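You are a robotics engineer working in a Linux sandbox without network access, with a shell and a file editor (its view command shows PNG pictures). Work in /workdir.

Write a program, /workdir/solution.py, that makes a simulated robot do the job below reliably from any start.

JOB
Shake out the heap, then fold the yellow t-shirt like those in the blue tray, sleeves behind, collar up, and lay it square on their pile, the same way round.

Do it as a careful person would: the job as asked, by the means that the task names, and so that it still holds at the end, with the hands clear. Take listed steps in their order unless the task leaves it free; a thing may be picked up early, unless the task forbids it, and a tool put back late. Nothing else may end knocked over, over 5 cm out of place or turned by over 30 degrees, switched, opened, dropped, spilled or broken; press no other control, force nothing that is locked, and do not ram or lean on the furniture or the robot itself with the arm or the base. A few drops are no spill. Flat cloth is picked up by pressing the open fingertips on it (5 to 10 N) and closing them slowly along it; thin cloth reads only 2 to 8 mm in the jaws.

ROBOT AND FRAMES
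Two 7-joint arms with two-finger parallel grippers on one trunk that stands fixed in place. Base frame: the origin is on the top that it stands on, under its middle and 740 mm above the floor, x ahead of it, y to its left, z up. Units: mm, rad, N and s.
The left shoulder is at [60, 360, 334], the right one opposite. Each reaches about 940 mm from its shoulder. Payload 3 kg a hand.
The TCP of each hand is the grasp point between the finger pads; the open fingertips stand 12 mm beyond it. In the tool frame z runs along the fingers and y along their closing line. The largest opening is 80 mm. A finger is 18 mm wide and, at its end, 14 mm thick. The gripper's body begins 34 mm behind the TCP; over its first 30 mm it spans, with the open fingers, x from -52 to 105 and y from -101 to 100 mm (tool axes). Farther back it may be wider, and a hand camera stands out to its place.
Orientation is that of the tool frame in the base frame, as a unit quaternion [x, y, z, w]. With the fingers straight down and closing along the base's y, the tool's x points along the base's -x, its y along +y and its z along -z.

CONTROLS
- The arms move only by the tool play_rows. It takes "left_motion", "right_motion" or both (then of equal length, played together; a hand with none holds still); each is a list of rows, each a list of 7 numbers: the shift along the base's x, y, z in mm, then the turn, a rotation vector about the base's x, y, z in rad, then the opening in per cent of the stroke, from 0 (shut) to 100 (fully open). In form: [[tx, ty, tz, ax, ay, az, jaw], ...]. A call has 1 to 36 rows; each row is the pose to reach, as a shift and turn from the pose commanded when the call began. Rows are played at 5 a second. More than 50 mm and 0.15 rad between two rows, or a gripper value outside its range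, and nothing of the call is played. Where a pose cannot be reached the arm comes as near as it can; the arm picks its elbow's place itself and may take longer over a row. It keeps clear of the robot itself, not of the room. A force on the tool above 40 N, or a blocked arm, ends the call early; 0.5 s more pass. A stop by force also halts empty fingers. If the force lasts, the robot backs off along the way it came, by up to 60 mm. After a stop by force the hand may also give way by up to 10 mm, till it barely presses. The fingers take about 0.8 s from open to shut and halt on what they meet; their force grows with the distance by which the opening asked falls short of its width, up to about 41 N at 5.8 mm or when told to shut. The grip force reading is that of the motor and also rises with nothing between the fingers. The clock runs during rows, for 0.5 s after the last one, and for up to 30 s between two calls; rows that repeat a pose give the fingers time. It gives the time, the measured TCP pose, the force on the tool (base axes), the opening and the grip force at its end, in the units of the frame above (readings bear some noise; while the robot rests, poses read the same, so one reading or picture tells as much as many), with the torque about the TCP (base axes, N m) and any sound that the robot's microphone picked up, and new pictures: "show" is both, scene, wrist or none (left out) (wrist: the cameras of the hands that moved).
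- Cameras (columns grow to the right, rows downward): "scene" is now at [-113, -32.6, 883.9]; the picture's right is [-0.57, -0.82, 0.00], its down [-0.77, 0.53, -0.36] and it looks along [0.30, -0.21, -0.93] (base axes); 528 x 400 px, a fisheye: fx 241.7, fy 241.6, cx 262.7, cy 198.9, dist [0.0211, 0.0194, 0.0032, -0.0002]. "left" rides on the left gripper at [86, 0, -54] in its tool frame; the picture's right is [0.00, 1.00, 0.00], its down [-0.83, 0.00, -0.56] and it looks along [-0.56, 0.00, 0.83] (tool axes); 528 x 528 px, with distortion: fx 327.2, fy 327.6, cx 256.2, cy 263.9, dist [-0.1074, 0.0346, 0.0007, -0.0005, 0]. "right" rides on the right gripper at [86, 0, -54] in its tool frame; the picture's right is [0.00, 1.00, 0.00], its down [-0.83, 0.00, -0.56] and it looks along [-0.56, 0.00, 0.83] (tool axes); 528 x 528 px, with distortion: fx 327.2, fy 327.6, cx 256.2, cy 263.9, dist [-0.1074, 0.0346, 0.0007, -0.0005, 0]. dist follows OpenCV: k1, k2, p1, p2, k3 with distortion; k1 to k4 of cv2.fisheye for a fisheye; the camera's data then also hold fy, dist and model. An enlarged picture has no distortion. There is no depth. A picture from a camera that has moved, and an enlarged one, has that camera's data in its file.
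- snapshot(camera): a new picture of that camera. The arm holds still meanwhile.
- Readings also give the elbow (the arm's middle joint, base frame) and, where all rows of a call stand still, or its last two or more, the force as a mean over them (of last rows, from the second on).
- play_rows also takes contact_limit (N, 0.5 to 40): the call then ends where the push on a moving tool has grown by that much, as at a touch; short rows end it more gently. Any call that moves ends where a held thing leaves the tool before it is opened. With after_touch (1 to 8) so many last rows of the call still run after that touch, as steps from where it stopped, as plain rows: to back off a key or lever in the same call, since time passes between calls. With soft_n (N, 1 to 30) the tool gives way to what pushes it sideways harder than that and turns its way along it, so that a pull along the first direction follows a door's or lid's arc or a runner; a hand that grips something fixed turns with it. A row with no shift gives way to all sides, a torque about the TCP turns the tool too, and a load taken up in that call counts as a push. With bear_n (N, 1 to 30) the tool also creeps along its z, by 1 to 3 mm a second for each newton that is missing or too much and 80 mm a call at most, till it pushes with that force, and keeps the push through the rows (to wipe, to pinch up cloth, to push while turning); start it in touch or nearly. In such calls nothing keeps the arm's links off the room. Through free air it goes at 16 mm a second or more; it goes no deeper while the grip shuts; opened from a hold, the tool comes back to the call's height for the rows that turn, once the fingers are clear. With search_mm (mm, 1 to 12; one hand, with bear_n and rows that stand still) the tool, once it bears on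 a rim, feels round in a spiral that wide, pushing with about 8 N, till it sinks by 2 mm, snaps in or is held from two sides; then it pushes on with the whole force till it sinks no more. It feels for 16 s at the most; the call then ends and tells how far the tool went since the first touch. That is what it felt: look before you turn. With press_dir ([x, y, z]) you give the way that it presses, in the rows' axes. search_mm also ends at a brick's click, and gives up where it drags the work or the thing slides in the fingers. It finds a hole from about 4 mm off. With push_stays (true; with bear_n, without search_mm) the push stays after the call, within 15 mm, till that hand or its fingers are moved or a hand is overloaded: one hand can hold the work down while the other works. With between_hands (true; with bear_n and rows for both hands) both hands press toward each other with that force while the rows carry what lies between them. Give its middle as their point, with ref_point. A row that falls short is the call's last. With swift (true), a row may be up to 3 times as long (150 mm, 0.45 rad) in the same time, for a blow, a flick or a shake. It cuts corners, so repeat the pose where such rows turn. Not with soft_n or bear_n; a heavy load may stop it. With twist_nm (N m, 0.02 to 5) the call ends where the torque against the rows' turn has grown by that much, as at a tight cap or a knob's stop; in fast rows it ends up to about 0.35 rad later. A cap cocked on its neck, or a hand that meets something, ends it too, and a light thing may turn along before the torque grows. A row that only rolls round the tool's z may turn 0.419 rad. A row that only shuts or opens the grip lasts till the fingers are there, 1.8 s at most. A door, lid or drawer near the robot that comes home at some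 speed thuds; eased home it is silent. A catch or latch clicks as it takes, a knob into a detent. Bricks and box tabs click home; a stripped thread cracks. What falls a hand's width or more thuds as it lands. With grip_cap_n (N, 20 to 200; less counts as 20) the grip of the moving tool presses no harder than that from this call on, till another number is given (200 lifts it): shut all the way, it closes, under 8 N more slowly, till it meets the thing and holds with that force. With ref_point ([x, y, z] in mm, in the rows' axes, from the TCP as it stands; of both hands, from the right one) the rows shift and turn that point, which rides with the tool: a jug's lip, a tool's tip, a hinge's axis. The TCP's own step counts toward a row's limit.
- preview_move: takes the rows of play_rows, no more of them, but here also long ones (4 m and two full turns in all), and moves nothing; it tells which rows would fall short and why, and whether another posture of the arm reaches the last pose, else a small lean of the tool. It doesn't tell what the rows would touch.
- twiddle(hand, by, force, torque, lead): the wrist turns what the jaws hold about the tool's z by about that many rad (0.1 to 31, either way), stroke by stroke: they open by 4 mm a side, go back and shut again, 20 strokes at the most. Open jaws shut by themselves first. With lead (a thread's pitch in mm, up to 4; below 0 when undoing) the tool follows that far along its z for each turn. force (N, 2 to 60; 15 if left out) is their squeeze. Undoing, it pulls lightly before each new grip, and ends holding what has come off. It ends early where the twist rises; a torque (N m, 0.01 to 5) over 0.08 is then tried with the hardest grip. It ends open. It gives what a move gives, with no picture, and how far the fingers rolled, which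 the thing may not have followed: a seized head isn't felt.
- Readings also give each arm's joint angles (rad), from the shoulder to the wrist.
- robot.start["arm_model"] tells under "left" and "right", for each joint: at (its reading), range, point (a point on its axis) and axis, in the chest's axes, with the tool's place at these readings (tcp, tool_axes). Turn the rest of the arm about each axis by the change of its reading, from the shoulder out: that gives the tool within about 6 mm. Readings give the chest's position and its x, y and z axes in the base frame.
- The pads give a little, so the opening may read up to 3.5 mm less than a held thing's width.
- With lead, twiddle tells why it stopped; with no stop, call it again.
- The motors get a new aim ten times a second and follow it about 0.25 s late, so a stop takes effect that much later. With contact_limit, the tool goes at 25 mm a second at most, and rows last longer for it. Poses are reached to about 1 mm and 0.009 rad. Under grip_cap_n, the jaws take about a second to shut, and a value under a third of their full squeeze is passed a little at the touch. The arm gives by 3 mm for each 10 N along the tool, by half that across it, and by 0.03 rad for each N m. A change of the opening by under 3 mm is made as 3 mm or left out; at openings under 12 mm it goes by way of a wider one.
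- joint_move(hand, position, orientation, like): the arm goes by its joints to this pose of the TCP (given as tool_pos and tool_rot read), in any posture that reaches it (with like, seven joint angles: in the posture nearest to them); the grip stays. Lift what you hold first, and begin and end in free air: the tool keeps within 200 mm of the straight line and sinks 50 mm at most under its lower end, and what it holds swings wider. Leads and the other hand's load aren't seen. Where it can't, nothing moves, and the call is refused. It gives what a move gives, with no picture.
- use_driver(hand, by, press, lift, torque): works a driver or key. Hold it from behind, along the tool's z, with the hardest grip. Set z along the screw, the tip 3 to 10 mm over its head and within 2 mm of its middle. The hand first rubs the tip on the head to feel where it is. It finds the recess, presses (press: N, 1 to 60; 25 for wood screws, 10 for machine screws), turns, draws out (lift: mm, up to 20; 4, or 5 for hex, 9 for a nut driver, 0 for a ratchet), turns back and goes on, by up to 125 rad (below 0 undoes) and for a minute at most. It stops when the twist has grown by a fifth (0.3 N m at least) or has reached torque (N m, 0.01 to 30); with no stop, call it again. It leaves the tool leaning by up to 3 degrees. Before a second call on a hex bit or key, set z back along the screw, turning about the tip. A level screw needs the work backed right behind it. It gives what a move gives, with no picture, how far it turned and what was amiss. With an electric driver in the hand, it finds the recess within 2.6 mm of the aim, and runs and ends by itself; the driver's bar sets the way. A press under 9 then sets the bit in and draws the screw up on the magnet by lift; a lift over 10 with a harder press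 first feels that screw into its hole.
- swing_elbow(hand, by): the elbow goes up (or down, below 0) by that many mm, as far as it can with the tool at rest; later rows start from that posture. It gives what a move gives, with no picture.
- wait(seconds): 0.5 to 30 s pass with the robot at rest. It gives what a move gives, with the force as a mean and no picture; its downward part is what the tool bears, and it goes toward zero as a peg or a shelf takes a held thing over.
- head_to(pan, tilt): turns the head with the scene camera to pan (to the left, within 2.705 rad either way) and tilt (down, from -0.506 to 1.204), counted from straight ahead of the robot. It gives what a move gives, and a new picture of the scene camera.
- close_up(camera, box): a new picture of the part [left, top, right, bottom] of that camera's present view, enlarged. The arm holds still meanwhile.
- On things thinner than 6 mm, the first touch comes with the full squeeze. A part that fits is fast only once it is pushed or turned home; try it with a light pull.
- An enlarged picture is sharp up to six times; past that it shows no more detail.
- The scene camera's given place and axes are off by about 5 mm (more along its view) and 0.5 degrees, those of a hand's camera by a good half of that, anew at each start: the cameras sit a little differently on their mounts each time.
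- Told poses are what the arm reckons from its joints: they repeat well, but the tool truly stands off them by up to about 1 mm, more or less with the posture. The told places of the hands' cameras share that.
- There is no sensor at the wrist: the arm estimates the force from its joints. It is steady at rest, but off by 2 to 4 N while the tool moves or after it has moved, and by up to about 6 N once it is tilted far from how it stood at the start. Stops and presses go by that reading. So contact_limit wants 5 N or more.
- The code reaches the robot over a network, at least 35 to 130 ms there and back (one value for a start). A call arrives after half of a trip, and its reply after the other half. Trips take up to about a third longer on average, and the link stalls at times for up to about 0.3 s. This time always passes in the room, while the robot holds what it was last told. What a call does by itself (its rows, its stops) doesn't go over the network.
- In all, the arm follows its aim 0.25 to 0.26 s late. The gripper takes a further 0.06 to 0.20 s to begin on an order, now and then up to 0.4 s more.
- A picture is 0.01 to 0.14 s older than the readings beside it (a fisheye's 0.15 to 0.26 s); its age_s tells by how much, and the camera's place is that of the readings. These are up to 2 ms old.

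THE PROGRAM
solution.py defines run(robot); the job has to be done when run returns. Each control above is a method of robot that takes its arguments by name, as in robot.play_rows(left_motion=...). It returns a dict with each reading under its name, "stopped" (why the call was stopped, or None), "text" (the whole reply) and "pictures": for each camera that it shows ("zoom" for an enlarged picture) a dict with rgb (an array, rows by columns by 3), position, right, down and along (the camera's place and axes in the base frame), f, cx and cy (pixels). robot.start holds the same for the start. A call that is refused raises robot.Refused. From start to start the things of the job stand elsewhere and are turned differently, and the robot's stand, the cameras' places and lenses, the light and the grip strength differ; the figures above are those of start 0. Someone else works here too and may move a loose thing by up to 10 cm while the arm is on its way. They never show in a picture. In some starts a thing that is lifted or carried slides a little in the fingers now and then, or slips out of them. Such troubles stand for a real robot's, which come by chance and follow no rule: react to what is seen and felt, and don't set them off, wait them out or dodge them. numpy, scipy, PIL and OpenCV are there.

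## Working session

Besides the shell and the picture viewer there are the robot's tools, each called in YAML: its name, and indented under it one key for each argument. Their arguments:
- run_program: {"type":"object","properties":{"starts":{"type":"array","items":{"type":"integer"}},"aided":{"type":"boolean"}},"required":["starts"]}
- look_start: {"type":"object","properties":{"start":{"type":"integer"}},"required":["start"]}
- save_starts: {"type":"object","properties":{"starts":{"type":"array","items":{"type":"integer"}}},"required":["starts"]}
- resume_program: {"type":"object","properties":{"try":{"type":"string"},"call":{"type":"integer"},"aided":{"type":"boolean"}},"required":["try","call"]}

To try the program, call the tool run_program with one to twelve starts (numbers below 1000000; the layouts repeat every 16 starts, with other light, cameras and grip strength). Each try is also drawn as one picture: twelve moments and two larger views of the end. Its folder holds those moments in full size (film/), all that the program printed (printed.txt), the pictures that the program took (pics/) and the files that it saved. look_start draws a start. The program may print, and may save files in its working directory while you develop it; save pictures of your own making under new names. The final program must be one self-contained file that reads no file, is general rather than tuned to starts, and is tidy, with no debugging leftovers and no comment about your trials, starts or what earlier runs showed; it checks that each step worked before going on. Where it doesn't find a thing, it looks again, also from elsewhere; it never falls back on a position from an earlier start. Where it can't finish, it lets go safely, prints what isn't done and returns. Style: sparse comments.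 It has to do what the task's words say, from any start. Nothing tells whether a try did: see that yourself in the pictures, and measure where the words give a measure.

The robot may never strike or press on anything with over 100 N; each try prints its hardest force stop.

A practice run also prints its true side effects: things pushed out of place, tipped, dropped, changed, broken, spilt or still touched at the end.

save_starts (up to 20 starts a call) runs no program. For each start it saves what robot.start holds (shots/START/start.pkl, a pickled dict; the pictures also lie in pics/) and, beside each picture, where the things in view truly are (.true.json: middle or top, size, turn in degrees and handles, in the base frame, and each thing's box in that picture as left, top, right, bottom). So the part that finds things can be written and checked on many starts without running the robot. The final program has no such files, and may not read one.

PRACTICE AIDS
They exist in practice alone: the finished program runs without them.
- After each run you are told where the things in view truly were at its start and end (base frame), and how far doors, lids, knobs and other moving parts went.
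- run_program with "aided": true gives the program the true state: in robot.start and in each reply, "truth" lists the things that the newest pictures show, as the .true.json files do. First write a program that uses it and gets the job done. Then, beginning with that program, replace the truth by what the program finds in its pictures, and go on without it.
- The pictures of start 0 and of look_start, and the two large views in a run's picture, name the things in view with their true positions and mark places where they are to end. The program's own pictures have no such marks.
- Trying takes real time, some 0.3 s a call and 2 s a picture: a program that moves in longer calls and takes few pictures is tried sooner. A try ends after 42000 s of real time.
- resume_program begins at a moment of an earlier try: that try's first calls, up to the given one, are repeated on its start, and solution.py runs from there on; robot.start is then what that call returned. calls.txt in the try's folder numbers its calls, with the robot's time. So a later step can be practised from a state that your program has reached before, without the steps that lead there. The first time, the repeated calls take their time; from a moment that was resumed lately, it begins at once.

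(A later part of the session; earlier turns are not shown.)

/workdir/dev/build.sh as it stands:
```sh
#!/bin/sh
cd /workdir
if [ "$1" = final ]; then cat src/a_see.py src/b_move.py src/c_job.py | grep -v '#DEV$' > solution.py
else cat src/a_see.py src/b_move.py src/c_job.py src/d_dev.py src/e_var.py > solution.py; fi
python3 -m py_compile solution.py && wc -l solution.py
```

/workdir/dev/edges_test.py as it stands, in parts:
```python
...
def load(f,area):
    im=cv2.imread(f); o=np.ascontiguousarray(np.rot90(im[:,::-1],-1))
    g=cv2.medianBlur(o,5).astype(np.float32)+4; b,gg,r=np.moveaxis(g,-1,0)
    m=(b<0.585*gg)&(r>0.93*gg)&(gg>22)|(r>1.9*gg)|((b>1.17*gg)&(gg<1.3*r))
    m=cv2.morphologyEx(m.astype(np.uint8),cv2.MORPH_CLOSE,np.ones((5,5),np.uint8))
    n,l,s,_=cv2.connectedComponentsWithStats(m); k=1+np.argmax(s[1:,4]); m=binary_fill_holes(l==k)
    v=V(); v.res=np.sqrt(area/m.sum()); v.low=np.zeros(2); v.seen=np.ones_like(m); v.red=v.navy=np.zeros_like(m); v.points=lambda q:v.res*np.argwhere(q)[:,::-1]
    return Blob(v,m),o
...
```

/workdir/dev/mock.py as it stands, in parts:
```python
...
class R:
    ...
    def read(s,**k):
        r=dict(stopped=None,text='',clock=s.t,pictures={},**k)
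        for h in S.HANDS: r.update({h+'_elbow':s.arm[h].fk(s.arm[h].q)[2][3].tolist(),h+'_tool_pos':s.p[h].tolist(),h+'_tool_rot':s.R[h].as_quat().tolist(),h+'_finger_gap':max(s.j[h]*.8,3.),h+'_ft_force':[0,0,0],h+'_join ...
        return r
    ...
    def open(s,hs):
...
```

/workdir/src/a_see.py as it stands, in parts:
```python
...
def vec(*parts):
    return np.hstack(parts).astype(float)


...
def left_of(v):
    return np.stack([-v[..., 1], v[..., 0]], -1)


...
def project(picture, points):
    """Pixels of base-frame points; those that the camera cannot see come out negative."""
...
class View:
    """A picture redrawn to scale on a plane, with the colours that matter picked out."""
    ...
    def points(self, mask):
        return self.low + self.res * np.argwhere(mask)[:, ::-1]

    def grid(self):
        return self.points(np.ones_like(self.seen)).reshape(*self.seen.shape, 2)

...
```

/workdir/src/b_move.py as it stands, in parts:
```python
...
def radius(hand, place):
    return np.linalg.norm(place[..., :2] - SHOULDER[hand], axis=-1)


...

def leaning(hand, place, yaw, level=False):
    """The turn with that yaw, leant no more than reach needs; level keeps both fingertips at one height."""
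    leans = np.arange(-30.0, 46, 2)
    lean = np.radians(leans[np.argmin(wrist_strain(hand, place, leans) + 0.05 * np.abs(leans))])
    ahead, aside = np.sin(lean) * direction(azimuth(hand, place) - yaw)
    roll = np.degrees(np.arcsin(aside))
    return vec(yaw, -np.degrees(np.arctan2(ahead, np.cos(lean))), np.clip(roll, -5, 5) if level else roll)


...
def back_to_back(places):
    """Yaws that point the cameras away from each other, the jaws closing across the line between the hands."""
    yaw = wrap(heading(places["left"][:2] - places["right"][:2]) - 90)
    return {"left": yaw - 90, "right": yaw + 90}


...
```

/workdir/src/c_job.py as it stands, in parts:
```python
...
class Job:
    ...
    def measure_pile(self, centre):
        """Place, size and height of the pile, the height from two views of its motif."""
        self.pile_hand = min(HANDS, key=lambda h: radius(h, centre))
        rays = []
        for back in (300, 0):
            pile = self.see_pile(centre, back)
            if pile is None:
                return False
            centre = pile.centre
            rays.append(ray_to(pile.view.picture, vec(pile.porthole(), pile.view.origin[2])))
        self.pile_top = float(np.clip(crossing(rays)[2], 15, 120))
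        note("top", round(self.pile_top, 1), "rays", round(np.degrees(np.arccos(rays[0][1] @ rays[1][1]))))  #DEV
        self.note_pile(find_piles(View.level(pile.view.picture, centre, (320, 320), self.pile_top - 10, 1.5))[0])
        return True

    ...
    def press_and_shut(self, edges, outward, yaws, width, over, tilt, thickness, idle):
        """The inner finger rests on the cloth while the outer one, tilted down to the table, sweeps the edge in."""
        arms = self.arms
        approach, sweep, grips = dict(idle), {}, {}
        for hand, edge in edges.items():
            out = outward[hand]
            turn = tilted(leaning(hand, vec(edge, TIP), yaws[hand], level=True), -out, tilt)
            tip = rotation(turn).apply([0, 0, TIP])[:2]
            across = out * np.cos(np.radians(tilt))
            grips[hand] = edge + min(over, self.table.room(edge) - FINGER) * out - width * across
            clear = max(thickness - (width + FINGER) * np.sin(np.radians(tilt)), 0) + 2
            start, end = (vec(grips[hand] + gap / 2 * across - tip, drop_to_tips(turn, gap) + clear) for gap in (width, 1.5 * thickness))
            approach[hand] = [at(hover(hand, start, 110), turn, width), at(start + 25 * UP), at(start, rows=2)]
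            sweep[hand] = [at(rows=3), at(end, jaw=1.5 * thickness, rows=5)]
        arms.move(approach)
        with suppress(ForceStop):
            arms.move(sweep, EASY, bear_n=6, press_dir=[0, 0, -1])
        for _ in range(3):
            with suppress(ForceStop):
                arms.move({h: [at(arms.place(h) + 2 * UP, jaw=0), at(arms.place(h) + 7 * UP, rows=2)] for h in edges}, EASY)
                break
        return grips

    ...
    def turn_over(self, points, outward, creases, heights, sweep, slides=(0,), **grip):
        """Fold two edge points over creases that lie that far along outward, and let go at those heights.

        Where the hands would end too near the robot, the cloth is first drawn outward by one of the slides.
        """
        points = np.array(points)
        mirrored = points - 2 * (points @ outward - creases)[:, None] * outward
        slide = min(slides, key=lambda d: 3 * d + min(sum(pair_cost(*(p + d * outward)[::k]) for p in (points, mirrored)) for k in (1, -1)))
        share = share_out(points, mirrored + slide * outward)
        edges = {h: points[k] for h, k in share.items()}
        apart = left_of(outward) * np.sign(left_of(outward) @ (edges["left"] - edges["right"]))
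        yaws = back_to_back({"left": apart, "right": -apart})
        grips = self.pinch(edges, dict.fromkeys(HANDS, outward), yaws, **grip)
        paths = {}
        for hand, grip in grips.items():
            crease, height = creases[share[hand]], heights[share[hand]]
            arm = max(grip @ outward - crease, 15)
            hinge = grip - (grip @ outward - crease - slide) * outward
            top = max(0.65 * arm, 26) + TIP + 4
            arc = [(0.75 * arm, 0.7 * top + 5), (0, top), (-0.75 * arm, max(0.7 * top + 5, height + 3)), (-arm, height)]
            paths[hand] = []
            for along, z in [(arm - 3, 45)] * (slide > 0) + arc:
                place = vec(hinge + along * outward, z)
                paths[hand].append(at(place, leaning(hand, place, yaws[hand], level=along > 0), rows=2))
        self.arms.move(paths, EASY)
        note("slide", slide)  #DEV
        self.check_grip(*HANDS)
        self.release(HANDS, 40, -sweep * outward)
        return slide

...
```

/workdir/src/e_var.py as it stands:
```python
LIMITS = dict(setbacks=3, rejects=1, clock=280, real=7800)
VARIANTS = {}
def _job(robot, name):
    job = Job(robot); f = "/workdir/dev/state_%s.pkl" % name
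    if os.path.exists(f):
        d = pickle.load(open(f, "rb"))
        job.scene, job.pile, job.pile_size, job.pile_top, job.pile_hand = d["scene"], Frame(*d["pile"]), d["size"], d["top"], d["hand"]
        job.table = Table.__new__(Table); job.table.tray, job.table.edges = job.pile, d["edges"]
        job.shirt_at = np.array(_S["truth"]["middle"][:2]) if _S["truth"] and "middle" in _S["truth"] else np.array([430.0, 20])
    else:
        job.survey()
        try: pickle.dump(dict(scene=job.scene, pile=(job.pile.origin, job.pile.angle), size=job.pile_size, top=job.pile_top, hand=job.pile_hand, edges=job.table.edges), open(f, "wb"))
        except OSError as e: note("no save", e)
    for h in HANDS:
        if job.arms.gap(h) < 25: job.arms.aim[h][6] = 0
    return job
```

```bash
cd /workdir; grep -v ' draw\| peek' /tmp/mock/m_start5/log.txt | cut -c1-230 | sed -n '/laid hem/,/SETBACK/p' | sed 's/F\[0, 0, 0\]//g'; cat dev/kin.py
```

```text
[56 85s] laid hem
[57 87s]   mv 3 l [406, 68, 544]  g44.0 q[0.6, -0.1, 0.1, 1.6, 0.0, 1.9, -0.0] e(-50,-34) r [520, -400, 380]  g44.0 q[0.1, -0.3, -0.1, 2.3, -0.0, 1.2, -0.6] e(18,12)
[58 87s] shirt area 148912 False match 0.99 short 0 sleeves 249 ['0.3/323', '5.8/330']
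[59 90s]   mv 4 l [595, -51, 17]  g36.0 q[0.6, 0.9, 0.1, 1.6, -0.2, 0.8, -1.9] e(-289,-165) r [308, -154, 18]  g36.0 q[0.5, 0.3, 0.2, 2.8, 0.2, 0.3, -0.0] e(-162,-88)
[60 93s]   mv 4 l [587, -38, 16]  g6.0 q[0.6, 0.8, 0.1, 1.7, -0.1, 0.7, -1.9] e(-284,-162) r [301, -141, 17]  g6.0 q[0.5, 0.3, 0.2, 2.8, 0.2, 0.3, 0.0] e(-166,-97)
[61 94s]   mv 4 l [587, -38, 23]  g3.0 q[0.6, 0.8, 0.1, 1.7, -0.1, 0.7, -1.9] e(-282,-161) r [301, -141, 24]  g3.0 q[0.5, 0.3, 0.2, 2.8, 0.2, 0.3, -0.0] e(-159,-94)
[61 94s] gaps [3.0, 3.0]
[62 96s]   mv 4 l [488, 134, 23]  g3.0 q[0.4, 0.5, 0.1, 2.4, -0.1, 0.3, -2.0] e(-202,-89) r [257, -70, 22]  g3.0 q[0.9, 0.3, 0.0, 2.7, -0.0, 0.2, 0.5] e(-168,-138)
[62 96s] slide 0
[63 98s]   mv 4 l [475, 155, 93]  g40.0 q[0.3, 0.2, 0.1, 2.5, -0.1, 0.4, -2.1] e(-140,-59) r [244, -48, 92]  g40.0 q[1.0, 0.1, 0.1, 2.8, 0.0, 0.5, 0.5] e(-97,-85)
[64 100s]   mv 4 l [408, 70, 544]  g40.0 q[0.5, -0.1, 0.2, 1.6, 0.0, 1.9, -0.0] e(-50,-36) r [520, -400, 380]  g40.0 q[0.4, -0.3, -0.5, 2.3, -0.2, 1.2, -0.5] e(43,47)
[65 100s] half -8.0 -6.0 -5.0 intact 1.0 v -428.0 -1.0 [0. 1.] 0
[66 103s]   mv 4 l [376, 332, 18]  g36.0 q[0.6, 0.3, -0.4, 2.8, 1.1, 0.3, -3.4] e(-164,-75) r [159, 106, 17]  g36.0 q[1.1, 0.5, 0.2, 2.4, -0.4, 0.4, 1.2] e(-204,-204)
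[67 106s]   mv 4 l [384, 319, 17]  g6.0 q[0.5, 0.3, -0.3, 2.7, 1.0, 0.3, -3.3] e(-161,-67) r [166, 93, 16]  g6.0 q[1.1, 0.5, 0.2, 2.4, -0.4, 0.3, 1.2] e(-200,-201)
[68 107s]   mv 4 l [384, 319, 24]  g3.0 q[0.5, 0.3, -0.3, 2.8, 0.9, 0.3, -3.3] e(-152,-62) r [166, 93, 23]  g3.0 q[1.1, 0.5, 0.2, 2.4, -0.4, 0.3, 1.1] e(-195,-196)
[68 107s] gaps [3.0, 3.0]
[69 110s]   mv 4 l [513, 94, 28]  g3.0 q[0.9, 0.5, -0.3, 2.3, 0.4, 0.4, -2.4] e(-232,-161) r [207, 23, 22]  g3.0 q[0.9, 0.4, 0.2, 2.6, -0.3, 0.3, 0.9] e(-187,-164)
[69 110s] slide 0
[70 112s]   mv 4 l [525, 72, 98]  g40.0 q[0.9, 0.4, -0.3, 2.2, 0.3, 0.5, -2.2] e(-199,-139) r [219, 1, 92]  g40.0 q[0.8, 0.1, 0.3, 2.7, -0.1, 0.4, 0.7] e(-113,-100)
[71 114s]   mv 4 l [408, 70, 544]  g40.0 q[0.9, -0.1, -0.2, 1.6, -0.0, 1.9, 0.0] e(-49,-26) r [520, -400, 380]  g40.0 q[0.3, -0.3, -0.3, 2.3, -0.1, 1.2, -0.5] e(33,33)
[72 114s] strip [181. 426.] 0.98
[72 114s] profile [(-89, 90), (-89, 90), (-89, 89), (-89, 89), (-89, 90), (-90, 90)] v -427 -1
[73 116s]   mv 5 l [533, 234, 18]  g36.0 q[0.5, 0.5, -0.2, 2.3, 0.4, 0.5, -1.2] e(-209,-88) r [605, 107, 18]  g36.0 q[0.7, 1.0, 0.1, 1.2, -0.0, 1.0, -1.4] e(-312,-196)
[74 119s]   mv 5 l [522, 227, 17]  g10.5 q[0.5, 0.5, -0.2, 2.3, 0.4, 0.4, -1.1] e(-207,-87) r [594, 101, 17]  g10.5 q[0.7, 1.0, 0.1, 1.3, -0.0, 1.0, -1.4] e(-308,-195)
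[75 120s]   mv 5 l [522, 227, 24]  g3.0 q[0.5, 0.5, -0.2, 2.3, 0.4, 0.5, -1.1] e(-202,-84) r [594, 101, 24]  g3.0 q[0.7, 1.0, 0.1, 1.3, -0.0, 1.0, -1.4] e(-307,-194)
[75 120s] gaps [3.0, 3.0]
[75 120s] SETBACK the hands would meet
import numpy as np, pickle
from scipy.spatial.transform import Rotation as Rot
_M=pickle.load(open('/workdir/shots/0/start.pkl','rb'))['arm_model']
def rod(a,t):
    K=np.array([[0,-a[2],a[1]],[a[2],0,-a[0]],[-a[1],a[0],0]]); return np.eye(3)+np.sin(t)*K+(1-np.cos(t))*K@K
class Arm:
    def __init__(s,h):
        m=_M[h]; s.at=np.array(m['at']); s.lim=np.array(m['range']); s.P=np.array(m['point'])+[0,0,334]; s.A=np.array(m['axis']); s.A/=np.linalg.norm(s.A,axis=1)[:,None]
        s.tcp=np.array(m['tcp'])+[0,0,334]; s.R0=Rot.from_matrix(np.array(m['tool_axes']).T).as_matrix(); s.q=s.at.copy(); s.h=h
    def fk(s,q):
        R=np.eye(3); t=np.zeros(3); P=[];A=[]
        for i in range(7):
            p=R@s.P[i]+t; a=R@s.A[i]; P.append(p);A.append(a)
            G=rod(a,q[i]-s.at[i]); R=G@R; t=G@(t-p)+p
        return R@s.tcp+t,R@s.R0,np.array(P),np.array(A)
    def ik(s,p,R,q=None,it=25):
        q=(s.q if q is None else q).copy(); lo,hi=s.lim.T
        for k in range(it):
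            x,X,P,A=s.fk(q); e=np.r_[(p-x)/300,Rot.from_matrix(R@X.T).as_rotvec()]
            J=np.vstack([np.cross(A,x-P).T/300,A.T])
            Ji=J.T@np.linalg.inv(J@J.T+1e-4*np.eye(6))
            g=np.maximum(0,lo+0.3-q)-np.maximum(0,q-hi+0.3); g[2]-=0.03*q[2]
            dq=Ji@e+((np.eye(7)-Ji@J)@g*0.3 if k<it-5 else 0)
            dq*=min(1,0.2/(abs(dq).max()+1e-9)); q=np.clip(q+dq,lo,hi)
        x,X,P,A=s.fk(q)
        return q,np.linalg.norm(p-x)+100*np.linalg.norm(Rot.from_matrix(R@X.T).as_rotvec())
    def move(s,p,R,verbose=True):
        p=np.array(p,float); x,X,_,_=s.fk(s.q); rv=Rot.from_matrix(R@X.T).as_rotvec()
        n=int(max(np.linalg.norm(p-x)/40,np.linalg.norm(rv)/0.13))+1; worst=0; mg=9
        for k in range(1,n+1):
            s.q,e=s.ik(x+(p-x)*k/n,Rot.from_rotvec(rv*k/n).as_matrix()@X,it=12); worst=max(worst,e); mg=min(mg,np.minimum(s.q-s.lim[:,0],s.lim[:,1]-s.q).min())
        _,_,P,_=s.fk(s.q)
        if verbose: print(s.h,p.round(),'err %.1f margin %.2f'%(worst,mg),'q',s.q.round(2),'elbow',P[3].round(),'wrist',P[4].round())
        return worst,mg
DOWN=np.diag([-1.,1,-1])
def ori(yaw=0,pitch=0,roll=0): return Rot.from_euler('ZYX',[yaw,pitch,roll],degrees=True).as_matrix()@DOWN
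```

```bash
cd /workdir; python3 - <<'E'
import re
p='src/b_move.py'; s=open(p).read()
s=s.replace('''def leaning(hand, place, yaw, level=False):
    """The turn with that yaw, leant no more than reach needs; level keeps both fingertips at one height."""''','''def leaning(hand, place, yaw, level=False, apart=np.inf):
    """The turn with that yaw, leant no more than reach needs and a hand that far behind its back allows.

    Level keeps both fingertips at one height.
    """''')
s=s.replace('''    return vec(yaw, -np.degrees(np.arctan2(ahead, np.cos(lean))), np.clip(roll, -5, 5) if level else roll)''','''    pitch = min(-np.degrees(np.arctan2(ahead, np.cos(lean))), (apart - 125) / 8)
    return vec(yaw, pitch, np.clip(roll, -5, 5) if level else roll)''')
open(p,'w').write(s)
p='src/c_job.py'; s=open(p).read()
s=s.replace('''        approach, sweep, grips = dict(idle), {}, {}
''','''        approach, sweep, grips = dict(idle), {}, {}
        apart = np.linalg.norm(edges["left"] - edges["right"]) if len(edges) == 2 else np.inf
''')
s=s.replace("yaws[hand], level=True), -out, tilt)","yaws[hand], True, apart), -out, tilt)")
s=s.replace('''        apart = left_of(outward) * np.sign(left_of(outward) @ (edges["left"] - edges["right"]))
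        yaws = back_to_back({"left": apart, "right": -apart})
''','''        apart = left_of(outward) @ (edges["left"] - edges["right"])
        yaws = back_to_back({"left": apart * left_of(outward), "right": np.zeros(2)})
''')
s=s.replace("yaws[hand], level=along > 0), rows=2))","yaws[hand], along > 0, abs(apart)), rows=2))")
s=s.replace('''        for back in (300, 0):
''','''        for back in (300 if radius(self.pile_hand, centre) > 540 else -200, 0):
''')
open(p,'w').write(s)
E
dev/build.sh; for l in 0 1 2 3 5 7 9 10 12 15; do for f in 1 -1; do python3 dev/mock.py $l $f 2>&1 | grep -v Trying | cut -c1-420; done; done
```

```text
1317 solution.py
quit
== 0 1 t=208 ['top 46.4 rays 31', 'place [ 260. -140.] -160 cost 14967', 'place [200.   0.] 150 cost 10132', 'SETBACK the hands would meet', 'place [480.  60.] 50 cost 58736', 'laid hem', 'place [480.  60.] 50 cost 58753', 'laid hem', 'place [ 480. -180.] -50 cost 51578', 'laid hem', 'place [480.  60.] 50 cost 23567', 'laid side', 'SETBACK the hanging shirt was not seen', 'SETBACK the shirt was not found', 'SETBACK t
   IK (33, 'right') ([338.0, -356.0, 49.0], 0, (0.05), [0.2, 0.1, -0.1, 3.0, 0.3, 0.2, -2.2])
   IK (43, 'right') ([198.0, -126.0, 82.0], 0, (0.05), [0.6, -0.1, 0.5, 3.0, 0.0, 0.5, -0.0])
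   IK (48, 'right') ([331.0, -250.0, 204.0], 0, (0.03), [0.3, -0.6, 0.1, 2.9, -0.0, 0.8, -0.4])
   IK (48, 'left', 'elbow') ([393.0, 245.0, 290.0], 94)
quit
== 0 -1 t=165 ['top 46.4 rays 31', 'place [ 260. -140.] -160 cost 14967', 'place [200.   0.] 150 cost 10132', 'SETBACK the hands would meet', 'place [180.  20.] 150 cost 59149', 'laid hem', 'SETBACK the hands would meet', 'SETBACK the shirt was not found', 'SETBACK the shirt was not found', 'QUIT']
   IK (33, 'right') ([338.0, -356.0, 49.0], 0, (0.05), [0.2, 0.1, -0.1, 3.0, 0.3, 0.2, -2.2])
   IK (43, 'right') ([198.0, -126.0, 82.0], 0, (0.05), [0.6, -0.1, 0.5, 3.0, 0.0, 0.5, -0.0])
   IK (48, 'right') ([331.0, -250.0, 204.0], 0, (0.03), [0.3, -0.6, 0.1, 2.9, -0.0, 0.8, -0.4])
   IK (48, 'left', 'elbow') ([393.0, 245.0, 290.0], 94)
== 1 1 t=154 ['top 46.4 rays 29', 'place [400. -80.] -180 cost 475', 'place [580. 120.] 50 cost 351', 'laid side', 'place [560. 140.] 50 cost 750', 'laid hem', 'carry 34 [456.  18.] [ 423. -571.] 139 137', 'END']
== 1 -1 t=152 ['top 46.4 rays 29', 'place [400. -80.] -180 cost 475', 'place [580. 120.] 50 cost 351', 'laid side', 'place [260.  60.] 150 cost 3282', 'laid hem', 'carry 28 [391. -11.] [ 423. -571.] 59 -42', 'END']
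== 2 1 t=158 ['top 45.1 rays 37', 'place [620.   0.] -40 cost 231', 'place [280. 200.] 140 cost 2162', 'laid side', 'place [580. -20.] -40 cost 3636', 'laid hem', 'carry 45 [504.  51.] [810. 396.] -129 46', 'END']
   IK (52, 'left', 'elbow') ([356.0, 363.0, 488.0], 85)
   IK (53, 'left', 'elbow') ([325.0, 389.0, 473.0], 108)
   IK (55, 'left', 'elbow') ([340.0, 376.0, 433.0], 94)
== 2 -1 t=153 ['top 45.1 rays 37', 'place [620.   0.] -40 cost 231', 'place [280. 200.] 140 cost 2162', 'laid side', 'place [240. -20.] -150 cost 10630', 'laid hem', 'carry 30 [385.  64.] [810. 396.] -60 -133', 'END']
   IK (55, 'left') ([243.0, 153.0, 109.0], 0, (0.05), [0.6, -0.2, 0.4, 3.0, 0.1, 0.5, -0.2])
   IK (66, 'left', 'elbow') ([403.0, 219.0, 296.0], 92)
   IK (86, 'left', 'elbow') ([474.0, 424.0, 292.0], 90)
== 3 1 t=149 ['top 46.6 rays 27', 'place [320. 100.] 140 cost 2099', 'place [ 540. -100.] -50 cost 1626', 'laid side', 'place [ 520. -120.] -50 cost 8853', 'laid hem', 'carry 42 [444. -21.] [ 353. -503.] 39 135', 'END']
   IK (39, 'left', 'elbow') ([354.0, 358.0, 485.0], 94)
   IK (51, 'left', 'elbow') ([339.0, 326.0, 473.0], 99)
== 3 -1 t=148 ['top 46.6 rays 27', 'place [320. 100.] 140 cost 2099', 'place [ 540. -100.] -50 cost 1626', 'laid side', 'place [280. 160.] 130 cost 8787', 'laid hem', 'carry 32 [390.  35.] [ 353. -503.] 39 -44', 'END']
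   IK (39, 'left', 'elbow') ([354.0, 358.0, 485.0], 94)
   IK (57, 'right') ([286.0, -212.0, 42.0], 0, (0.03), [1.0, 0.2, -0.1, 2.9, 1.7, 0.0, -3.1])
== 5 1 t=161 ['top 47.6 rays 38', 'place [620. -20.] -40 cost 212', 'place [300. 200.] 140 cost 1821', 'laid side', 'place [580. -20.] -40 cost 3247', 'laid hem', 'carry 46 [502.  53.] [877. 328.] -130 46', 'END']
   IK (52, 'left', 'elbow') ([356.0, 363.0, 488.0], 86)
   IK (53, 'left', 'elbow') ([325.0, 389.0, 473.0], 109)
   IK (55, 'left', 'elbow') ([340.0, 376.0, 433.0], 95)
== 5 -1 t=156 ['top 47.6 rays 38', 'place [620. -20.] -40 cost 212', 'place [300. 200.] 140 cost 1821', 'laid side', 'place [240. -20.] -150 cost 8953', 'laid hem', 'carry 30 [370.  56.] [877. 328.] -59 -133', 'END']
   IK (55, 'left') ([243.0, 153.0, 109.0], 0, (0.05), [0.5, -0.2, 0.4, 3.0, 0.1, 0.5, -0.2])
   IK (66, 'left', 'elbow') ([403.0, 219.0, 296.0], 91)
== 7 1 t=153 ['top 47.6 rays 26', 'place [ 360. -200.] -140 cost 143', 'place [ 540. -100.] -50 cost 1066', 'laid side', 'place [ 520. -180.] -59 cost 1368', 'laid hem', 'carry 52 [431. -16.] [575. 755.] 29 -88', 'END']
   IK (85, 'left', 'elbow') ([256.0, 749.0, 287.0], 156)
   IK (86, 'left', 'elbow') ([575.0, 755.0, 83.0], 146)
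   IK (87, 'left', 'elbow') ([597.0, 756.0, 168.0], 170)
   IK (88, 'left', 'elbow') ([523.0, 783.0, 351.0], 134)
== 7 -1 t=153 ['top 47.6 rays 26', 'place [ 360. -200.] -140 cost 143', 'place [ 540. -100.] -50 cost 1066', 'laid side', 'place [260.  60.] 150 cost 3140', 'laid hem', 'carry 24 [390. -10.] [575. 755.] -120 -88', 'END']
   IK (85, 'left', 'elbow') ([256.0, 749.0, 287.0], 98)
   IK (86, 'left', 'elbow') ([256.0, 749.0, 263.0], 91)
== 9 1 t=157 ['top 46.9 rays 38', 'place [620. -20.] -40 cost 187', 'place [300. 200.] 140 cost 1732', 'laid side', 'place [580. -20.] -40 cost 3242', 'laid hem', 'carry 46 [501.  53.] [878. 358.] -129 46', 'END']
   IK (52, 'left', 'elbow') ([356.0, 363.0, 488.0], 86)
   IK (53, 'left', 'elbow') ([325.0, 389.0, 473.0], 109)
   IK (55, 'left', 'elbow') ([340.0, 376.0, 433.0], 95)
== 9 -1 t=152 ['top 46.9 rays 38', 'place [620. -20.] -40 cost 187', 'place [300. 200.] 140 cost 1732', 'laid side', 'place [240. -20.] -150 cost 8551', 'laid hem', 'carry 30 [368.  55.] [878. 358.] -59 -133', 'END']
   IK (55, 'left') ([243.0, 153.0, 109.0], 0, (0.05), [0.5, -0.2, 0.4, 3.0, 0.1, 0.5, -0.2])
   IK (66, 'left', 'elbow') ([403.0, 219.0, 296.0], 91)
== 10 1 t=152 ['top 45.4 rays 31', 'place [ 360. -200.] -140 cost 143', 'place [ 560. -120.] -50 cost 717', 'laid side', 'place [540. 120.] 50 cost 1366', 'laid hem', 'carry 46 [450.  13.] [596. 548.] -39 93', 'END']
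== 10 -1 t=152 ['top 45.4 rays 31', 'place [ 360. -200.] -140 cost 143', 'place [ 560. -120.] -50 cost 717', 'laid side', 'place [260. -60.] -150 cost 3139', 'laid hem', 'carry 21 [388.  17.] [596. 548.] -59 -86', 'END']
   IK (85, 'left', 'elbow') ([305.0, 533.0, 286.0], 188)
   IK (86, 'left', 'elbow') ([368.0, 536.0, 157.0], 118)
   IK (87, 'left', 'elbow') ([618.0, 550.0, 165.0], 112)
   IK (88, 'left', 'elbow') ([566.0, 566.0, 348.0], 102)
== 12 1 t=147 ['top 48.6 rays 29', 'place [340. 120.] 140 cost 2240', 'place [520. -80.] -50 cost 2242', 'laid side', 'place [ 520. -100.] -50 cost 9963', 'laid hem', 'carry 44 [456. -14.] [ 298. -543.] 39 136', 'END']
   IK (38, 'left', 'elbow') ([360.0, 347.0, 500.0], 94)
   IK (39, 'left', 'elbow') ([334.0, 378.0, 485.0], 116)
   IK (41, 'left', 'elbow') ([364.0, 342.0, 422.0], 87)
   IK (51, 'left', 'elbow') ([339.0, 346.0, 473.0], 103)
== 12 -1 t=146 ['top 48.6 rays 29', 'place [340. 120.] 140 cost 2240', 'place [520. -80.] -50 cost 2242', 'laid side', 'place [280. 180.] 130 cost 9943', 'laid hem', 'carry 29 [402.  43.] [ 298. -543.] 40 -43', 'END']
   IK (38, 'left', 'elbow') ([360.0, 347.0, 500.0], 94)
   IK (39, 'left', 'elbow') ([334.0, 378.0, 485.0], 116)
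   IK (41, 'left', 'elbow') ([364.0, 342.0, 422.0], 87)
   IK (57, 'right') ([287.0, -190.0, 42.0], 0, (0.04), [0.3, 0.3, 0.6, 2.9, 1.6, -0.1, -2.9])
quit
== 15 1 t=146 ['top 47.1 rays 31', 'place [440.  40.] 59 cost 19786', 'place [180.   0.] 150 cost 19903', 'SETBACK the hands would meet', 'place [ 420. -260.] -40 cost 84547', 'laid hem', 'SETBACK the hands would meet', 'SETBACK the hands would meet', 'SETBACK the hands would meet', 'QUIT']
   IK (30, 'left', 'elbow') ([104.0, -83.0, 435.0], 89)
   IK (44, 'right') ([207.0, -139.0, 112.0], 0, (0.05), [0.7, -0.2, 0.4, 3.0, 0.1, 0.6, -0.1])
   IK (49, 'right') ([321.0, -251.0, 204.0], 0, (0.02), [0.4, -0.6, 0.0, 3.0, -0.1, 0.9, -0.3])
   IK (49, 'left', 'elbow') ([387.0, 240.0, 290.0], 92)
Could not put the shirt down: the hands would meet
quit
== 15 -1 t=170 ['top 47.1 rays 31', 'place [440.  40.] 59 cost 19786', 'place [180.   0.] 150 cost 19903', 'SETBACK the hands would meet', 'place [180.  20.] 150 cost 83941', 'laid hem', 'place [ 460. -200.] -50 cost 84511', 'laid hem', 'place [ 440. -140.] -20 cost 83410', 'SETBACK the hands would meet', 'SETBACK the shirt was not found', 'SETBACK the shirt was not found', 'QUIT']
   IK (30, 'left', 'elbow') ([104.0, -83.0, 435.0], 89)
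   IK (44, 'right') ([207.0, -139.0, 112.0], 0, (0.05), [0.7, -0.2, 0.4, 3.0, 0.1, 0.6, -0.1])
   IK (49, 'right') ([321.0, -251.0, 204.0], 0, (0.02), [0.4, -0.6, 0.0, 3.0, -0.1, 0.9, -0.3])
   IK (49, 'left', 'elbow') ([387.0, 240.0, 290.0], 92)
```

```bash
cd /workdir; ls runs/017_start12/pics | tail -20 | tr '\n' ' '; echo; ls runs/018_start12/pics | tr '\n' ' '; echo; ls runs/013_start12/pics | tr '\n' ' '; cat runs/018_start12/pics/148_right.json; grep -n "" runs/018_start12/log.txt | tail -22 | cut -c1-200
```

```text
123_zoom.json 123_zoom.png 128_right.json 128_right.png 130_zoom.json 130_zoom.png 131_right.json 131_right.png 133_zoom.json 133_zoom.png 136_zoom.json 136_zoom.png 138_zoom.json 138_zoom.png 140_zoom.json 140_zoom.png 144_right.json 144_right.png 146_zoom.json 146_zoom.png 
108_left.json 108_left.png 110_left.json 110_left.png 115_left.json 115_left.png 116_right.json 116_right.png 119_zoom.json 119_zoom.png 122_left.json 122_left.png 123_zoom.json 123_zoom.png 128_right.json 128_right.png 130_zoom.json 130_zoom.png 131_right.json 131_right.png 133_zoom.json 133_zoom.png 136_zoom.json 136_zoom.png 138_zoom.json 138_zoom.png 140_zoom.json 140_zoom.png 142_zoom.json 142_zoom.png 144_zoom.json 144_zoom.png 148_right.json 148_right.png 150_zoom.json 150_zoom.png 
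{"position": [349.3, -476.1, 419.6], "right": [0.3734, 0.9277, -0.0042], "down": [0.9067, -0.364, 0.2132], "along": [0.1963, -0.0834, -0.977], "f": 327.2, "cx": 256.2, "cy": 263.9, "fy": 327.6, "dist": [-0.1074, 0.0346, 0.0007, -0.0005, 0], "model": "radial", "age_s": 0.095}19:[15 149s]   mv 284 r [401, 53, 19] F[0, -1, 5] g17.6 q[1.1, 0.6, -0.2, 2.2, 0.9, 0.6, -0.7] e(-236,-208)
20:[16 150s]   mv 302 r [400, 53, 24] F[0, 0, 0] g4.3 q[1.1, 0.6, -0.2, 2.2, 0.9, 0.6, -0.7] e(-233,-205)
21:[18 152s]   mv 328 r [382, 72, 74] F[1, 0, 0] g4.3 q[1.5, 0.5, -0.5, 2.2, 0.5, 0.5, -0.2] e(-190,-209)
22:[19 152s] peek 8 lifting cent=[346,108,27] corn=[[213,112,2],[340,5,62],[450,108,56],[340,225,10]] own_=[[263,157,15],[331,218,17],[371,101,6],[328,95,17]] neck=[324,162,38] top_=85 [(354, -483, 35
23:[21 154s]   mv 363 r [319, 140, 276] F[-1, 1, -1] g4.3 q[1.8, 0.1, -0.7, 2.1, 0.1, 1.0, 0.3] e(-102,-112)
24:[22 154s] peek 10 lifted cent=[313,142,184] corn=[[279,73,249],[387,170,252],[346,226,92],[228,128,109]] own_=[[304,136,72],[344,174,61],[332,142,191],[292,136,179]] neck=[311,179,90] top_=288 [(35
25:[23 157s]   mv 417 r [510, -316, 251] F[-1, 2, 0] g4.0 q[1.1, -0.3, -1.0, 2.5, -0.4, 0.9, 1.2] e(33,84)
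26:[24 157s] peek 11 carried cent=[509,-311,156] corn=[[542,-382,213],[590,-336,75],[490,-225,83],[434,-324,53]] own_=[[490,-315,44],[535,-335,30],[507,-330,165],[500,-291,152]] neck=[536,-314,61] top
27:[25 160s]   mv 465 r [416, -407, 130] F[1, 2, 0] g4.0 q[0.9, -0.3, -1.2, 2.8, -0.5, 0.5, 1.0] e(37,83)
28:[26 160s] peek 12 edge cent=[451,-374,58] corn=[[460,-468,101],[574,-390,3],[472,-258,11],[358,-353,102]] own_=[[491,-326,12],[521,-364,2],[445,-396,48],[444,-354,46]] neck=[534,-342,7] top_=141 [(
29:[27 161s]   mv 504 r [372, -452, 129] F[2, 2, 0] g4.0 q[0.7, -0.4, -1.2, 2.9, -0.7, 0.6, 1.0] e(91,113)
30:[28 161s] peek 13 edge cent=[414,-404,68] corn=[[425,-508,109],[538,-406,18],[410,-284,12],[314,-395,106]] own_=[[460,-327,9],[503,-374,12],[416,-423,62],[407,-384,65]] neck=[497,-360,25] top_=141 
31:[29 162s]   mv 542 r [315, -512, 110] F[1, 1, 0] g4.0 q[0.6, -0.4, -1.3, 2.9, -0.7, 0.7, 0.7] e(118,128)
32:[30 162s] peek 14 edge cent=[360,-454,69] corn=[[258,-450,99],[370,-566,92],[494,-449,58],[353,-322,29]] own_=[[411,-360,56],[460,-411,56],[361,-472,55],[352,-435,65]] neck=[447,-403,70] top_=131 [
33:[31 164s]   mv 574 r [303, -523, 79] F[1, 2, 0] g4.0 q[0.8, -0.3, -1.6, 2.9, -0.6, 0.6, 0.6] e(88,125)
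34:[32 164s] peek 15 placed cent=[351,-461,61] corn=[[244,-468,81],[356,-579,67],[484,-453,61],[349,-324,33]] own_=[[405,-366,60],[454,-416,62],[355,-477,50],[344,-441,63]] neck=[438,-409,74] top_=103
35:[33 166s]   mv 616 r [284, -540, 160] F[1, 0, -1] g58.0 q[0.3, -0.7, -1.1, 2.9, -0.7, 1.0, 0.7] e(180,118)
36:[34 168s]   mv 620 l [520, 400, 380] F[0, 0, 1] g40.0 q[-1.8, 0.9, 2.0, 2.2, -0.7, 1.5, -0.0] e(147,224) r [404, -499, 337] F[1, 2, -1] g58.0 q[0.7, -0.6, -1.0, 2.3, -0.3, 1.6, 0.4] e(132,135)
37:[35 168s] draw 16 final cent=[350,-461,59] corn=[[229,-479,64],[353,-584,71],[484,-453,60],[349,-325,32]] own_=[[405,-366,60],[454,-416,62],[355,-477,50],[344,-441,63]] neck=[438,-409,74] top_=84
38:[36 170s]   mv 625 r [521, -399, 380] F[-1, 0, 0] g58.0 q[1.1, -0.6, -1.0, 2.2, -0.5, 1.3, -0.2] e(105,145)
39:[37 170s] peek 17 final cent=[350,-461,59] corn=[[229,-479,64],[353,-584,71],[484,-453,60],[349,-325,32]] own_=[[405,-366,60],[454,-416,62],[355,-477,50],[344,-441,63]] neck=[438,-409,74] top_=84 [
40:[37 170s] ENDls: cannot access 'runs/013_start12/pics': No such file or directory
```

```bash
cd /workdir; cat > dev/snag_test.py <<'E'
import sys,json,numpy as np,cv2,os
os.chdir('/tmp'); sys.path.insert(0,'/workdir'); import solution as S
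from scipy.spatial.transform import Rotation as R
out=[]
for f,gap in (('018_start12/pics/148_right',58),('018_start12/pics/122_left',40),('018_start12/pics/110_left',40)):
    p=json.load(open('/workdir/runs/'+f+'.json')); p['rgb']=cv2.imread('/workdir/runs/'+f+'.png')[:,:,::-1]
    A=np.array([p['right'],p['down'],p['along']]); T=np.array([[0,1,0],[-.829,0,-.559],[-.559,0,.829]])
    M=A.T@T; x,y,z=M.T; place=np.array(p['position'])-M@[86,0,-54]
    v=S.View(p,place+9*x,[y,z],(-70,-22),(70,8),1.0)
    across,along=np.moveaxis(v.grid(),-1,0)
    finger=np.abs(np.abs(across)-gap/2-5-0.55*np.maximum(-along,0))<3
    print(f,v.yellow[finger].mean())
    im=p['rgb'][:,:,::-1].copy()
    for q in S.project(p,v.origin+v.points(finger)@v.axes)[::3]: cv2.circle(im,tuple(q.astype(int).tolist()),0,(255,0,255),-1)
    out.append(im[264:])
cv2.imwrite('/workdir/view/m.png',np.vstack(out))
E
python3 dev/snag_test.py
```

```text
018_start12/pics/148_right 0.0
018_start12/pics/122_left 0.0
018_start12/pics/110_left 0.0
```

View /workdir/view/m.png

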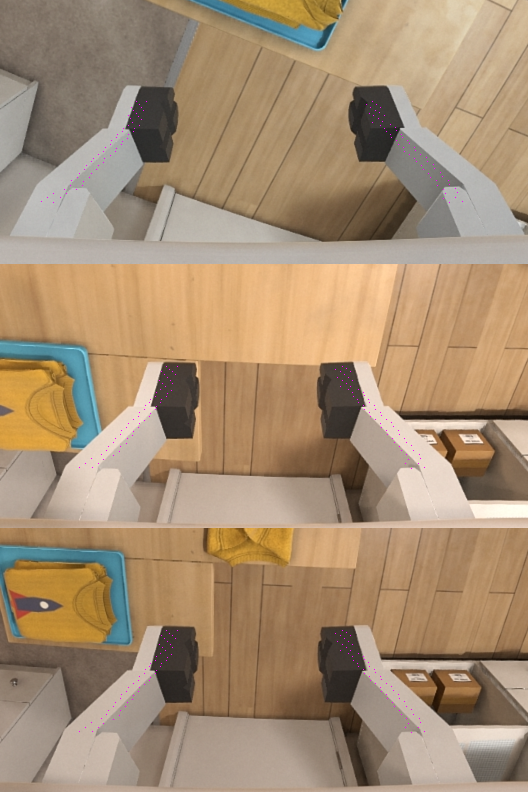

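```bash
cd /workdir; sed -i 's/real=7800/real=9000/' src/e_var.py; dev/build.sh
```

```text
1317 solution.py
```

run_program:
  starts: [17,18,19,20,21,39,24,25,42,28,45,46]
  aided: true

```text
start 17: the program ran to its end; ended at 282 s after 164 calls; force stops 0; side effects: shirt is still touched; picture: runs/019_start17/film.png
truly, at the start (base frame, mm): yellow t-shirt middle [397.0, -196.0, 31.0], its own corners (two of the hem, then the upper outer ends) [[435.0, -176.0, 2.0], [404.0, -226.0, 1.0], [393.0, -288.0, 1.0], [381.0, -138.0, 1.0]], the middle of its top edge [361.0, -241.0, 22.0], 20% lying open; folded yellow t-shirt middle [479.0, -511.0, 35.0], turned -43.0 degrees; folded yellow t-shirt middle [483.0, -500.0, 14.0], turned -45.0 degrees; shirt tray middle [474.0, -510.0, 6.0], turned -44.0 degrees
truly, at the end (base frame, mm): yellow t-shirt middle [293.0, -206.0, 296.0], its own corners (two of the hem, then the upper outer ends) [[438.0, -322.0, 492.0], [420.0, -362.0, 198.0], [250.0, -203.0, 30.0], [171.0, -97.0, 498.0]], the middle of its top edge [162.0, -85.0, 247.0], 13% lying open
quit

start 18: the program ran to its end; ended at 280 s after 163 calls; force stops 1, the hardest at 40 N; side effects: none; picture: runs/019_start18/film.png
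truly, at the start (base frame, mm): yellow t-shirt middle [454.0, 375.0, 31.0], its own corners (two of the hem, then the upper outer ends) [[444.0, 417.0, 2.0], [485.0, 374.0, 1.0], [542.0, 348.0, 1.0], [394.0, 374.0, 1.0]], the middle of its top edge [488.0, 328.0, 22.0], 20% lying open
truly, at the end (base frame, mm): yellow t-shirt middle [396.0, 168.0, 5.0], its own corners (two of the hem, then the upper outer ends) [[256.0, -18.0, 14.0], [172.0, 106.0, 2.0], [334.0, 391.0, 4.0], [503.0, 184.0, 10.0]], the middle of its top edge [563.0, 279.0, 2.0], 73% lying open
Trying again: a pose was out of reach
quit

start 19: the program ran to its end; ended at 284 s after 174 calls; force stops 0; side effects: shirt is still touched; picture: runs/019_start19/film.png
truly, at the start (base frame, mm): yellow t-shirt middle [345.0, -93.0, 31.0], its own corners (two of the hem, then the upper outer ends) [[388.0, -84.0, 2.0], [344.0, -124.0, 1.0], [316.0, -181.0, 1.0], [346.0, -33.0, 1.0]], the middle of its top edge [298.0, -127.0, 22.0], 20% lying open; folded yellow t-shirt middle [410.0, -444.0, 35.0], turned -44.0 degrees; folded yellow t-shirt middle [414.0, -434.0, 14.0], turned -46.0 degrees; shirt tray middle [405.0, -443.0, 6.0], turned -45.0 degrees
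truly, at the end (base frame, mm): yellow t-shirt middle [401.0, 40.0, 5.0], its own corners (two of the hem, then the upper outer ends) [[525.0, 168.0, 2.0], [649.0, 7.0, 25.0], [389.0, -209.0, 20.0], [244.0, 217.0, 13.0]], the middle of its top edge [217.0, -26.0, 2.0], 90% lying open; folded yellow t-shirt middle [414.0, -434.0, 14.0], turned -46.0 degrees; shirt tray middle [405.0, -443.0, 6.0], turned -45.0 degrees; folded yellow t-shirt middle [410.0, -444.0, 35.0], turned -44.0 degrees
quit

start 20: the program ran to its end; ended at 281 s after 170 calls; force stops 0; side effects: shirt is still touched; picture: runs/019_start20/film.png
truly, at the start (base frame, mm): yellow t-shirt middle [334.0, -118.0, 31.0], its own corners (two of the hem, then the upper outer ends) [[376.0, -107.0, 2.0], [334.0, -150.0, 1.0], [310.0, -208.0, 1.0], [332.0, -58.0, 1.0]], the middle of its top edge [289.0, -155.0, 22.0], 20% lying open; folded yellow t-shirt middle [406.0, -439.0, 35.0], turned -46.0 degrees; folded yellow t-shirt middle [412.0, -430.0, 14.0], turned -48.0 degrees; shirt tray middle [401.0, -437.0, 6.0], turned -47.0 degrees
truly, at the end (base frame, mm): yellow t-shirt middle [287.0, -208.0, 343.0], its own corners (two of the hem, then the upper outer ends) [[162.0, -98.0, 478.0], [158.0, -65.0, 275.0], [293.0, -208.0, 79.0], [402.0, -276.0, 423.0]], the middle of its top edge [416.0, -302.0, 267.0], 13% lying open
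Trying again: a pose was out of reach
quit

start 21: the program ran to its end; ended at 281 s after 171 calls; force stops 0; side effects: shirt is still touched; picture: runs/019_start21/film.png
truly, at the start (base frame, mm): yellow t-shirt middle [490.0, 325.0, 31.0], its own corners (two of the hem, then the upper outer ends) [[498.0, 368.0, 2.0], [518.0, 311.0, 1.0], [559.0, 264.0, 1.0], [435.0, 349.0, 1.0]], the middle of its top edge [503.0, 268.0, 22.0], 20% lying open
truly, at the end (base frame, mm): yellow t-shirt middle [424.0, 20.0, 6.0], its own corners (two of the hem, then the upper outer ends) [[189.0, 33.0, 28.0], [364.0, 243.0, 18.0], [604.0, 92.0, 1.0], [399.0, -156.0, 1.0]], the middle of its top edge [575.0, -108.0, 2.0], 83% lying open
quit

start 39: the program ran to its end; ended at 281 s after 166 calls; force stops 0; side effects: none; picture: runs/019_start39/film.png
truly, at the start (base frame, mm): yellow t-shirt middle [322.0, 470.0, 31.0], its own corners (two of the hem, then the upper outer ends) [[293.0, 503.0, 2.0], [350.0, 484.0, 1.0], [413.0, 488.0, 1.0], [269.0, 442.0, 1.0]], the middle of its top edge [375.0, 446.0, 22.0], 20% lying open; folded yellow t-shirt middle [489.0, 753.0, 35.0], turned 91.0 degrees; folded yellow t-shirt middle [479.0, 749.0, 14.0], turned 88.0 degrees; shirt tray middle [492.0, 748.0, 6.0], turned 90.0 degrees
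truly, at the end (base frame, mm): yellow t-shirt middle [323.0, 32.0, 13.0], its own corners (two of the hem, then the upper outer ends) [[240.0, 59.0, 8.0], [255.0, 112.0, 9.0], [309.0, -9.0, 9.0], [316.0, 82.0, 14.0]], the middle of its top edge [253.0, 93.0, 27.0], 26% lying open; folded yellow t-shirt middle [489.0, 753.0, 35.0], turned 91.0 degrees; folded yellow t-shirt middle [479.0, 749.0, 14.0], turned 88.0 degrees; shirt tray middle [492.0, 748.0, 6.0], turned 90.0 degrees
Trying again: a pose was out of reach
Trying again: a pose was out of reach
quit

start 24: the program ran to its end; ended at 282 s after 170 calls; force stops 0; side effects: shirt is still touched; picture: runs/019_start24/film.png
truly, at the start (base frame, mm): yellow t-shirt middle [330.0, -91.0, 31.0], its own corners (two of the hem, then the upper outer ends) [[373.0, -86.0, 2.0], [326.0, -122.0, 1.0], [294.0, -176.0, 1.0], [336.0, -31.0, 1.0]], the middle of its top edge [280.0, -121.0, 22.0], 20% lying open; folded yellow t-shirt middle [420.0, -425.0, 35.0], turned -41.0 degrees; folded yellow t-shirt middle [424.0, -411.0, 14.0], turned -44.0 degrees; shirt tray middle [414.0, -424.0, 6.0], turned -42.0 degrees
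truly, at the end (base frame, mm): yellow t-shirt middle [572.0, -53.0, 572.0], its own corners (two of the hem, then the upper outer ends) [[546.0, -144.0, 491.0], [551.0, -98.0, 737.0], [544.0, -81.0, 729.0], [584.0, -41.0, 299.0]], the middle of its top edge [567.0, -103.0, 542.0], 11% lying open
Trying again: a pose was out of reach
Trying again: a pose was out of reach
quit

start 25: the program ran to its end; ended at 165 s after 112 calls; force stops 0; side effects: none; picture: runs/019_start25/film.png
truly, at the start (base frame, mm): yellow t-shirt middle [519.0, 374.0, 31.0], its own corners (two of the hem, then the upper outer ends) [[520.0, 418.0, 2.0], [548.0, 365.0, 1.0], [597.0, 325.0, 1.0], [460.0, 390.0, 1.0]], the middle of its top edge [540.0, 320.0, 22.0], 20% lying open
truly, at the end (base frame, mm): yellow t-shirt middle [416.0, 165.0, 8.0], its own corners (two of the hem, then the upper outer ends) [[513.0, 96.0, 8.0], [505.0, 417.0, 8.0], [614.0, 140.0, 8.0], [207.0, 23.0, 17.0]], the middle of its top edge [449.0, 55.0, 2.0], 54% lying open
Trying again: a pose was out of reach
Trying again: a pose was out of reach
Trying again: a pose was out of reach
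Trying again: a pose was out of reach
quit

start 42: the program ran to its end; ended at 268 s after 173 calls; force stops 0; side effects: none; picture: runs/019_start42/film.png
truly, at the start (base frame, mm): yellow t-shirt middle [364.0, 270.0, 31.0], its own corners (two of the hem, then the upper outer ends) [[325.0, 289.0, 2.0], [385.0, 294.0, 1.0], [441.0, 322.0, 1.0], [327.0, 223.0, 1.0]], the middle of its top edge [422.0, 267.0, 22.0], 20% lying open; folded yellow t-shirt middle [509.0, 543.0, 35.0], turned 93.0 degrees; folded yellow t-shirt middle [497.0, 537.0, 14.0], turned 91.0 degrees; shirt tray middle [512.0, 538.0, 6.0], turned 92.0 degrees
truly, at the end (base frame, mm): yellow t-shirt middle [430.0, -33.0, 8.0], its own corners (two of the hem, then the upper outer ends) [[227.0, 57.0, 10.0], [251.0, 106.0, 16.0], [506.0, -127.0, 18.0], [558.0, -82.0, 18.0]], the middle of its top edge [607.0, -130.0, 2.0], 52% lying open
Trying again: a pose was out of reach
Trying again: a pose was out of reach
Trying again: a pose was out of reach
Trying again: a pose was out of reach
quit

start 28: the program ran to its end; ended at 282 s after 158 calls; force stops 0; side effects: shirt is still touched; picture: runs/019_start28/film.png
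truly, at the start (base frame, mm): yellow t-shirt middle [362.0, -110.0, 31.0], its own corners (two of the hem, then the upper outer ends) [[405.0, -104.0, 2.0], [358.0, -141.0, 1.0], [327.0, -196.0, 1.0], [367.0, -50.0, 1.0]], the middle of its top edge [312.0, -141.0, 22.0], 20% lying open; folded yellow t-shirt middle [354.0, -483.0, 35.0], turned -43.0 degrees; folded yellow t-shirt middle [358.0, -473.0, 14.0], turned -46.0 degrees; shirt tray middle [349.0, -482.0, 6.0], turned -45.0 degrees
truly, at the end (base frame, mm): yellow t-shirt middle [406.0, 25.0, 8.0], its own corners (two of the hem, then the upper outer ends) [[245.0, 184.0, 17.0], [278.0, 205.0, 22.0], [432.0, -89.0, 28.0], [496.0, -61.0, 18.0]], the middle of its top edge [526.0, -103.0, 11.0], 45% lying open; folded yellow t-shirt middle [358.0, -473.0, 14.0], turned -46.0 degrees; folded yellow t-shirt middle [354.0, -483.0, 35.0], turned -43.0 degrees; shirt tray middle [349.0, -482.0, 6.0], turned -45.0 degrees
quit

start 45: the program ran to its end; ended at 270 s after 162 calls; force stops 0; side effects: shirt is still touched; picture: runs/019_start45/film.png
truly, at the start (base frame, mm): yellow t-shirt middle [348.0, 249.0, 31.0], its own corners (two of the hem, then the upper outer ends) [[314.0, 275.0, 2.0], [373.0, 268.0, 1.0], [433.0, 285.0, 1.0], [302.0, 210.0, 1.0]], the middle of its top edge [405.0, 236.0, 22.0], 20% lying open; folded yellow t-shirt middle [525.0, 535.0, 35.0], turned 89.0 degrees; folded yellow t-shirt middle [515.0, 533.0, 14.0], turned 87.0 degrees; shirt tray middle [528.0, 531.0, 6.0], turned 88.0 degrees
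truly, at the end (base frame, mm): yellow t-shirt middle [265.0, -256.0, 326.0], its own corners (two of the hem, then the upper outer ends) [[126.0, -73.0, 213.0], [160.0, -120.0, 496.0], [381.0, -371.0, 426.0], [287.0, -354.0, 111.0]], the middle of its top edge [398.0, -355.0, 347.0], 20% lying open
Trying again: a pose was out of reach
Trying again: a pose was out of reach
Trying again: a pose was out of reach
Trying again: a pose was out of reach
quit

start 46: the program ran to its end; ended at 263 s after 165 calls; force stops 0; side effects: none; picture: runs/019_start46/film.png
truly, at the start (base frame, mm): yellow t-shirt middle [377.0, 376.0, 31.0], its own corners (two of the hem, then the upper outer ends) [[348.0, 409.0, 2.0], [405.0, 390.0, 1.0], [468.0, 394.0, 1.0], [324.0, 348.0, 1.0]], the middle of its top edge [429.0, 352.0, 22.0], 20% lying open; folded yellow t-shirt middle [421.0, 648.0, 35.0], turned 93.0 degrees; folded yellow t-shirt middle [410.0, 643.0, 14.0], turned 90.0 degrees; shirt tray middle [424.0, 644.0, 6.0], turned 91.0 degrees
truly, at the end (base frame, mm): yellow t-shirt middle [372.0, -160.0, 12.0], its own corners (two of the hem, then the upper outer ends) [[503.0, -45.0, 2.0], [188.0, -3.0, 2.0], [203.0, -47.0, 17.0], [534.0, -382.0, 20.0]], the middle of its top edge [433.0, -169.0, 2.0], 41% lying open
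Trying again: a pose was out of reach
Trying again: a pose was out of reach
Trying again: a pose was out of reach
Trying again: a pose was out of reach
quit
```

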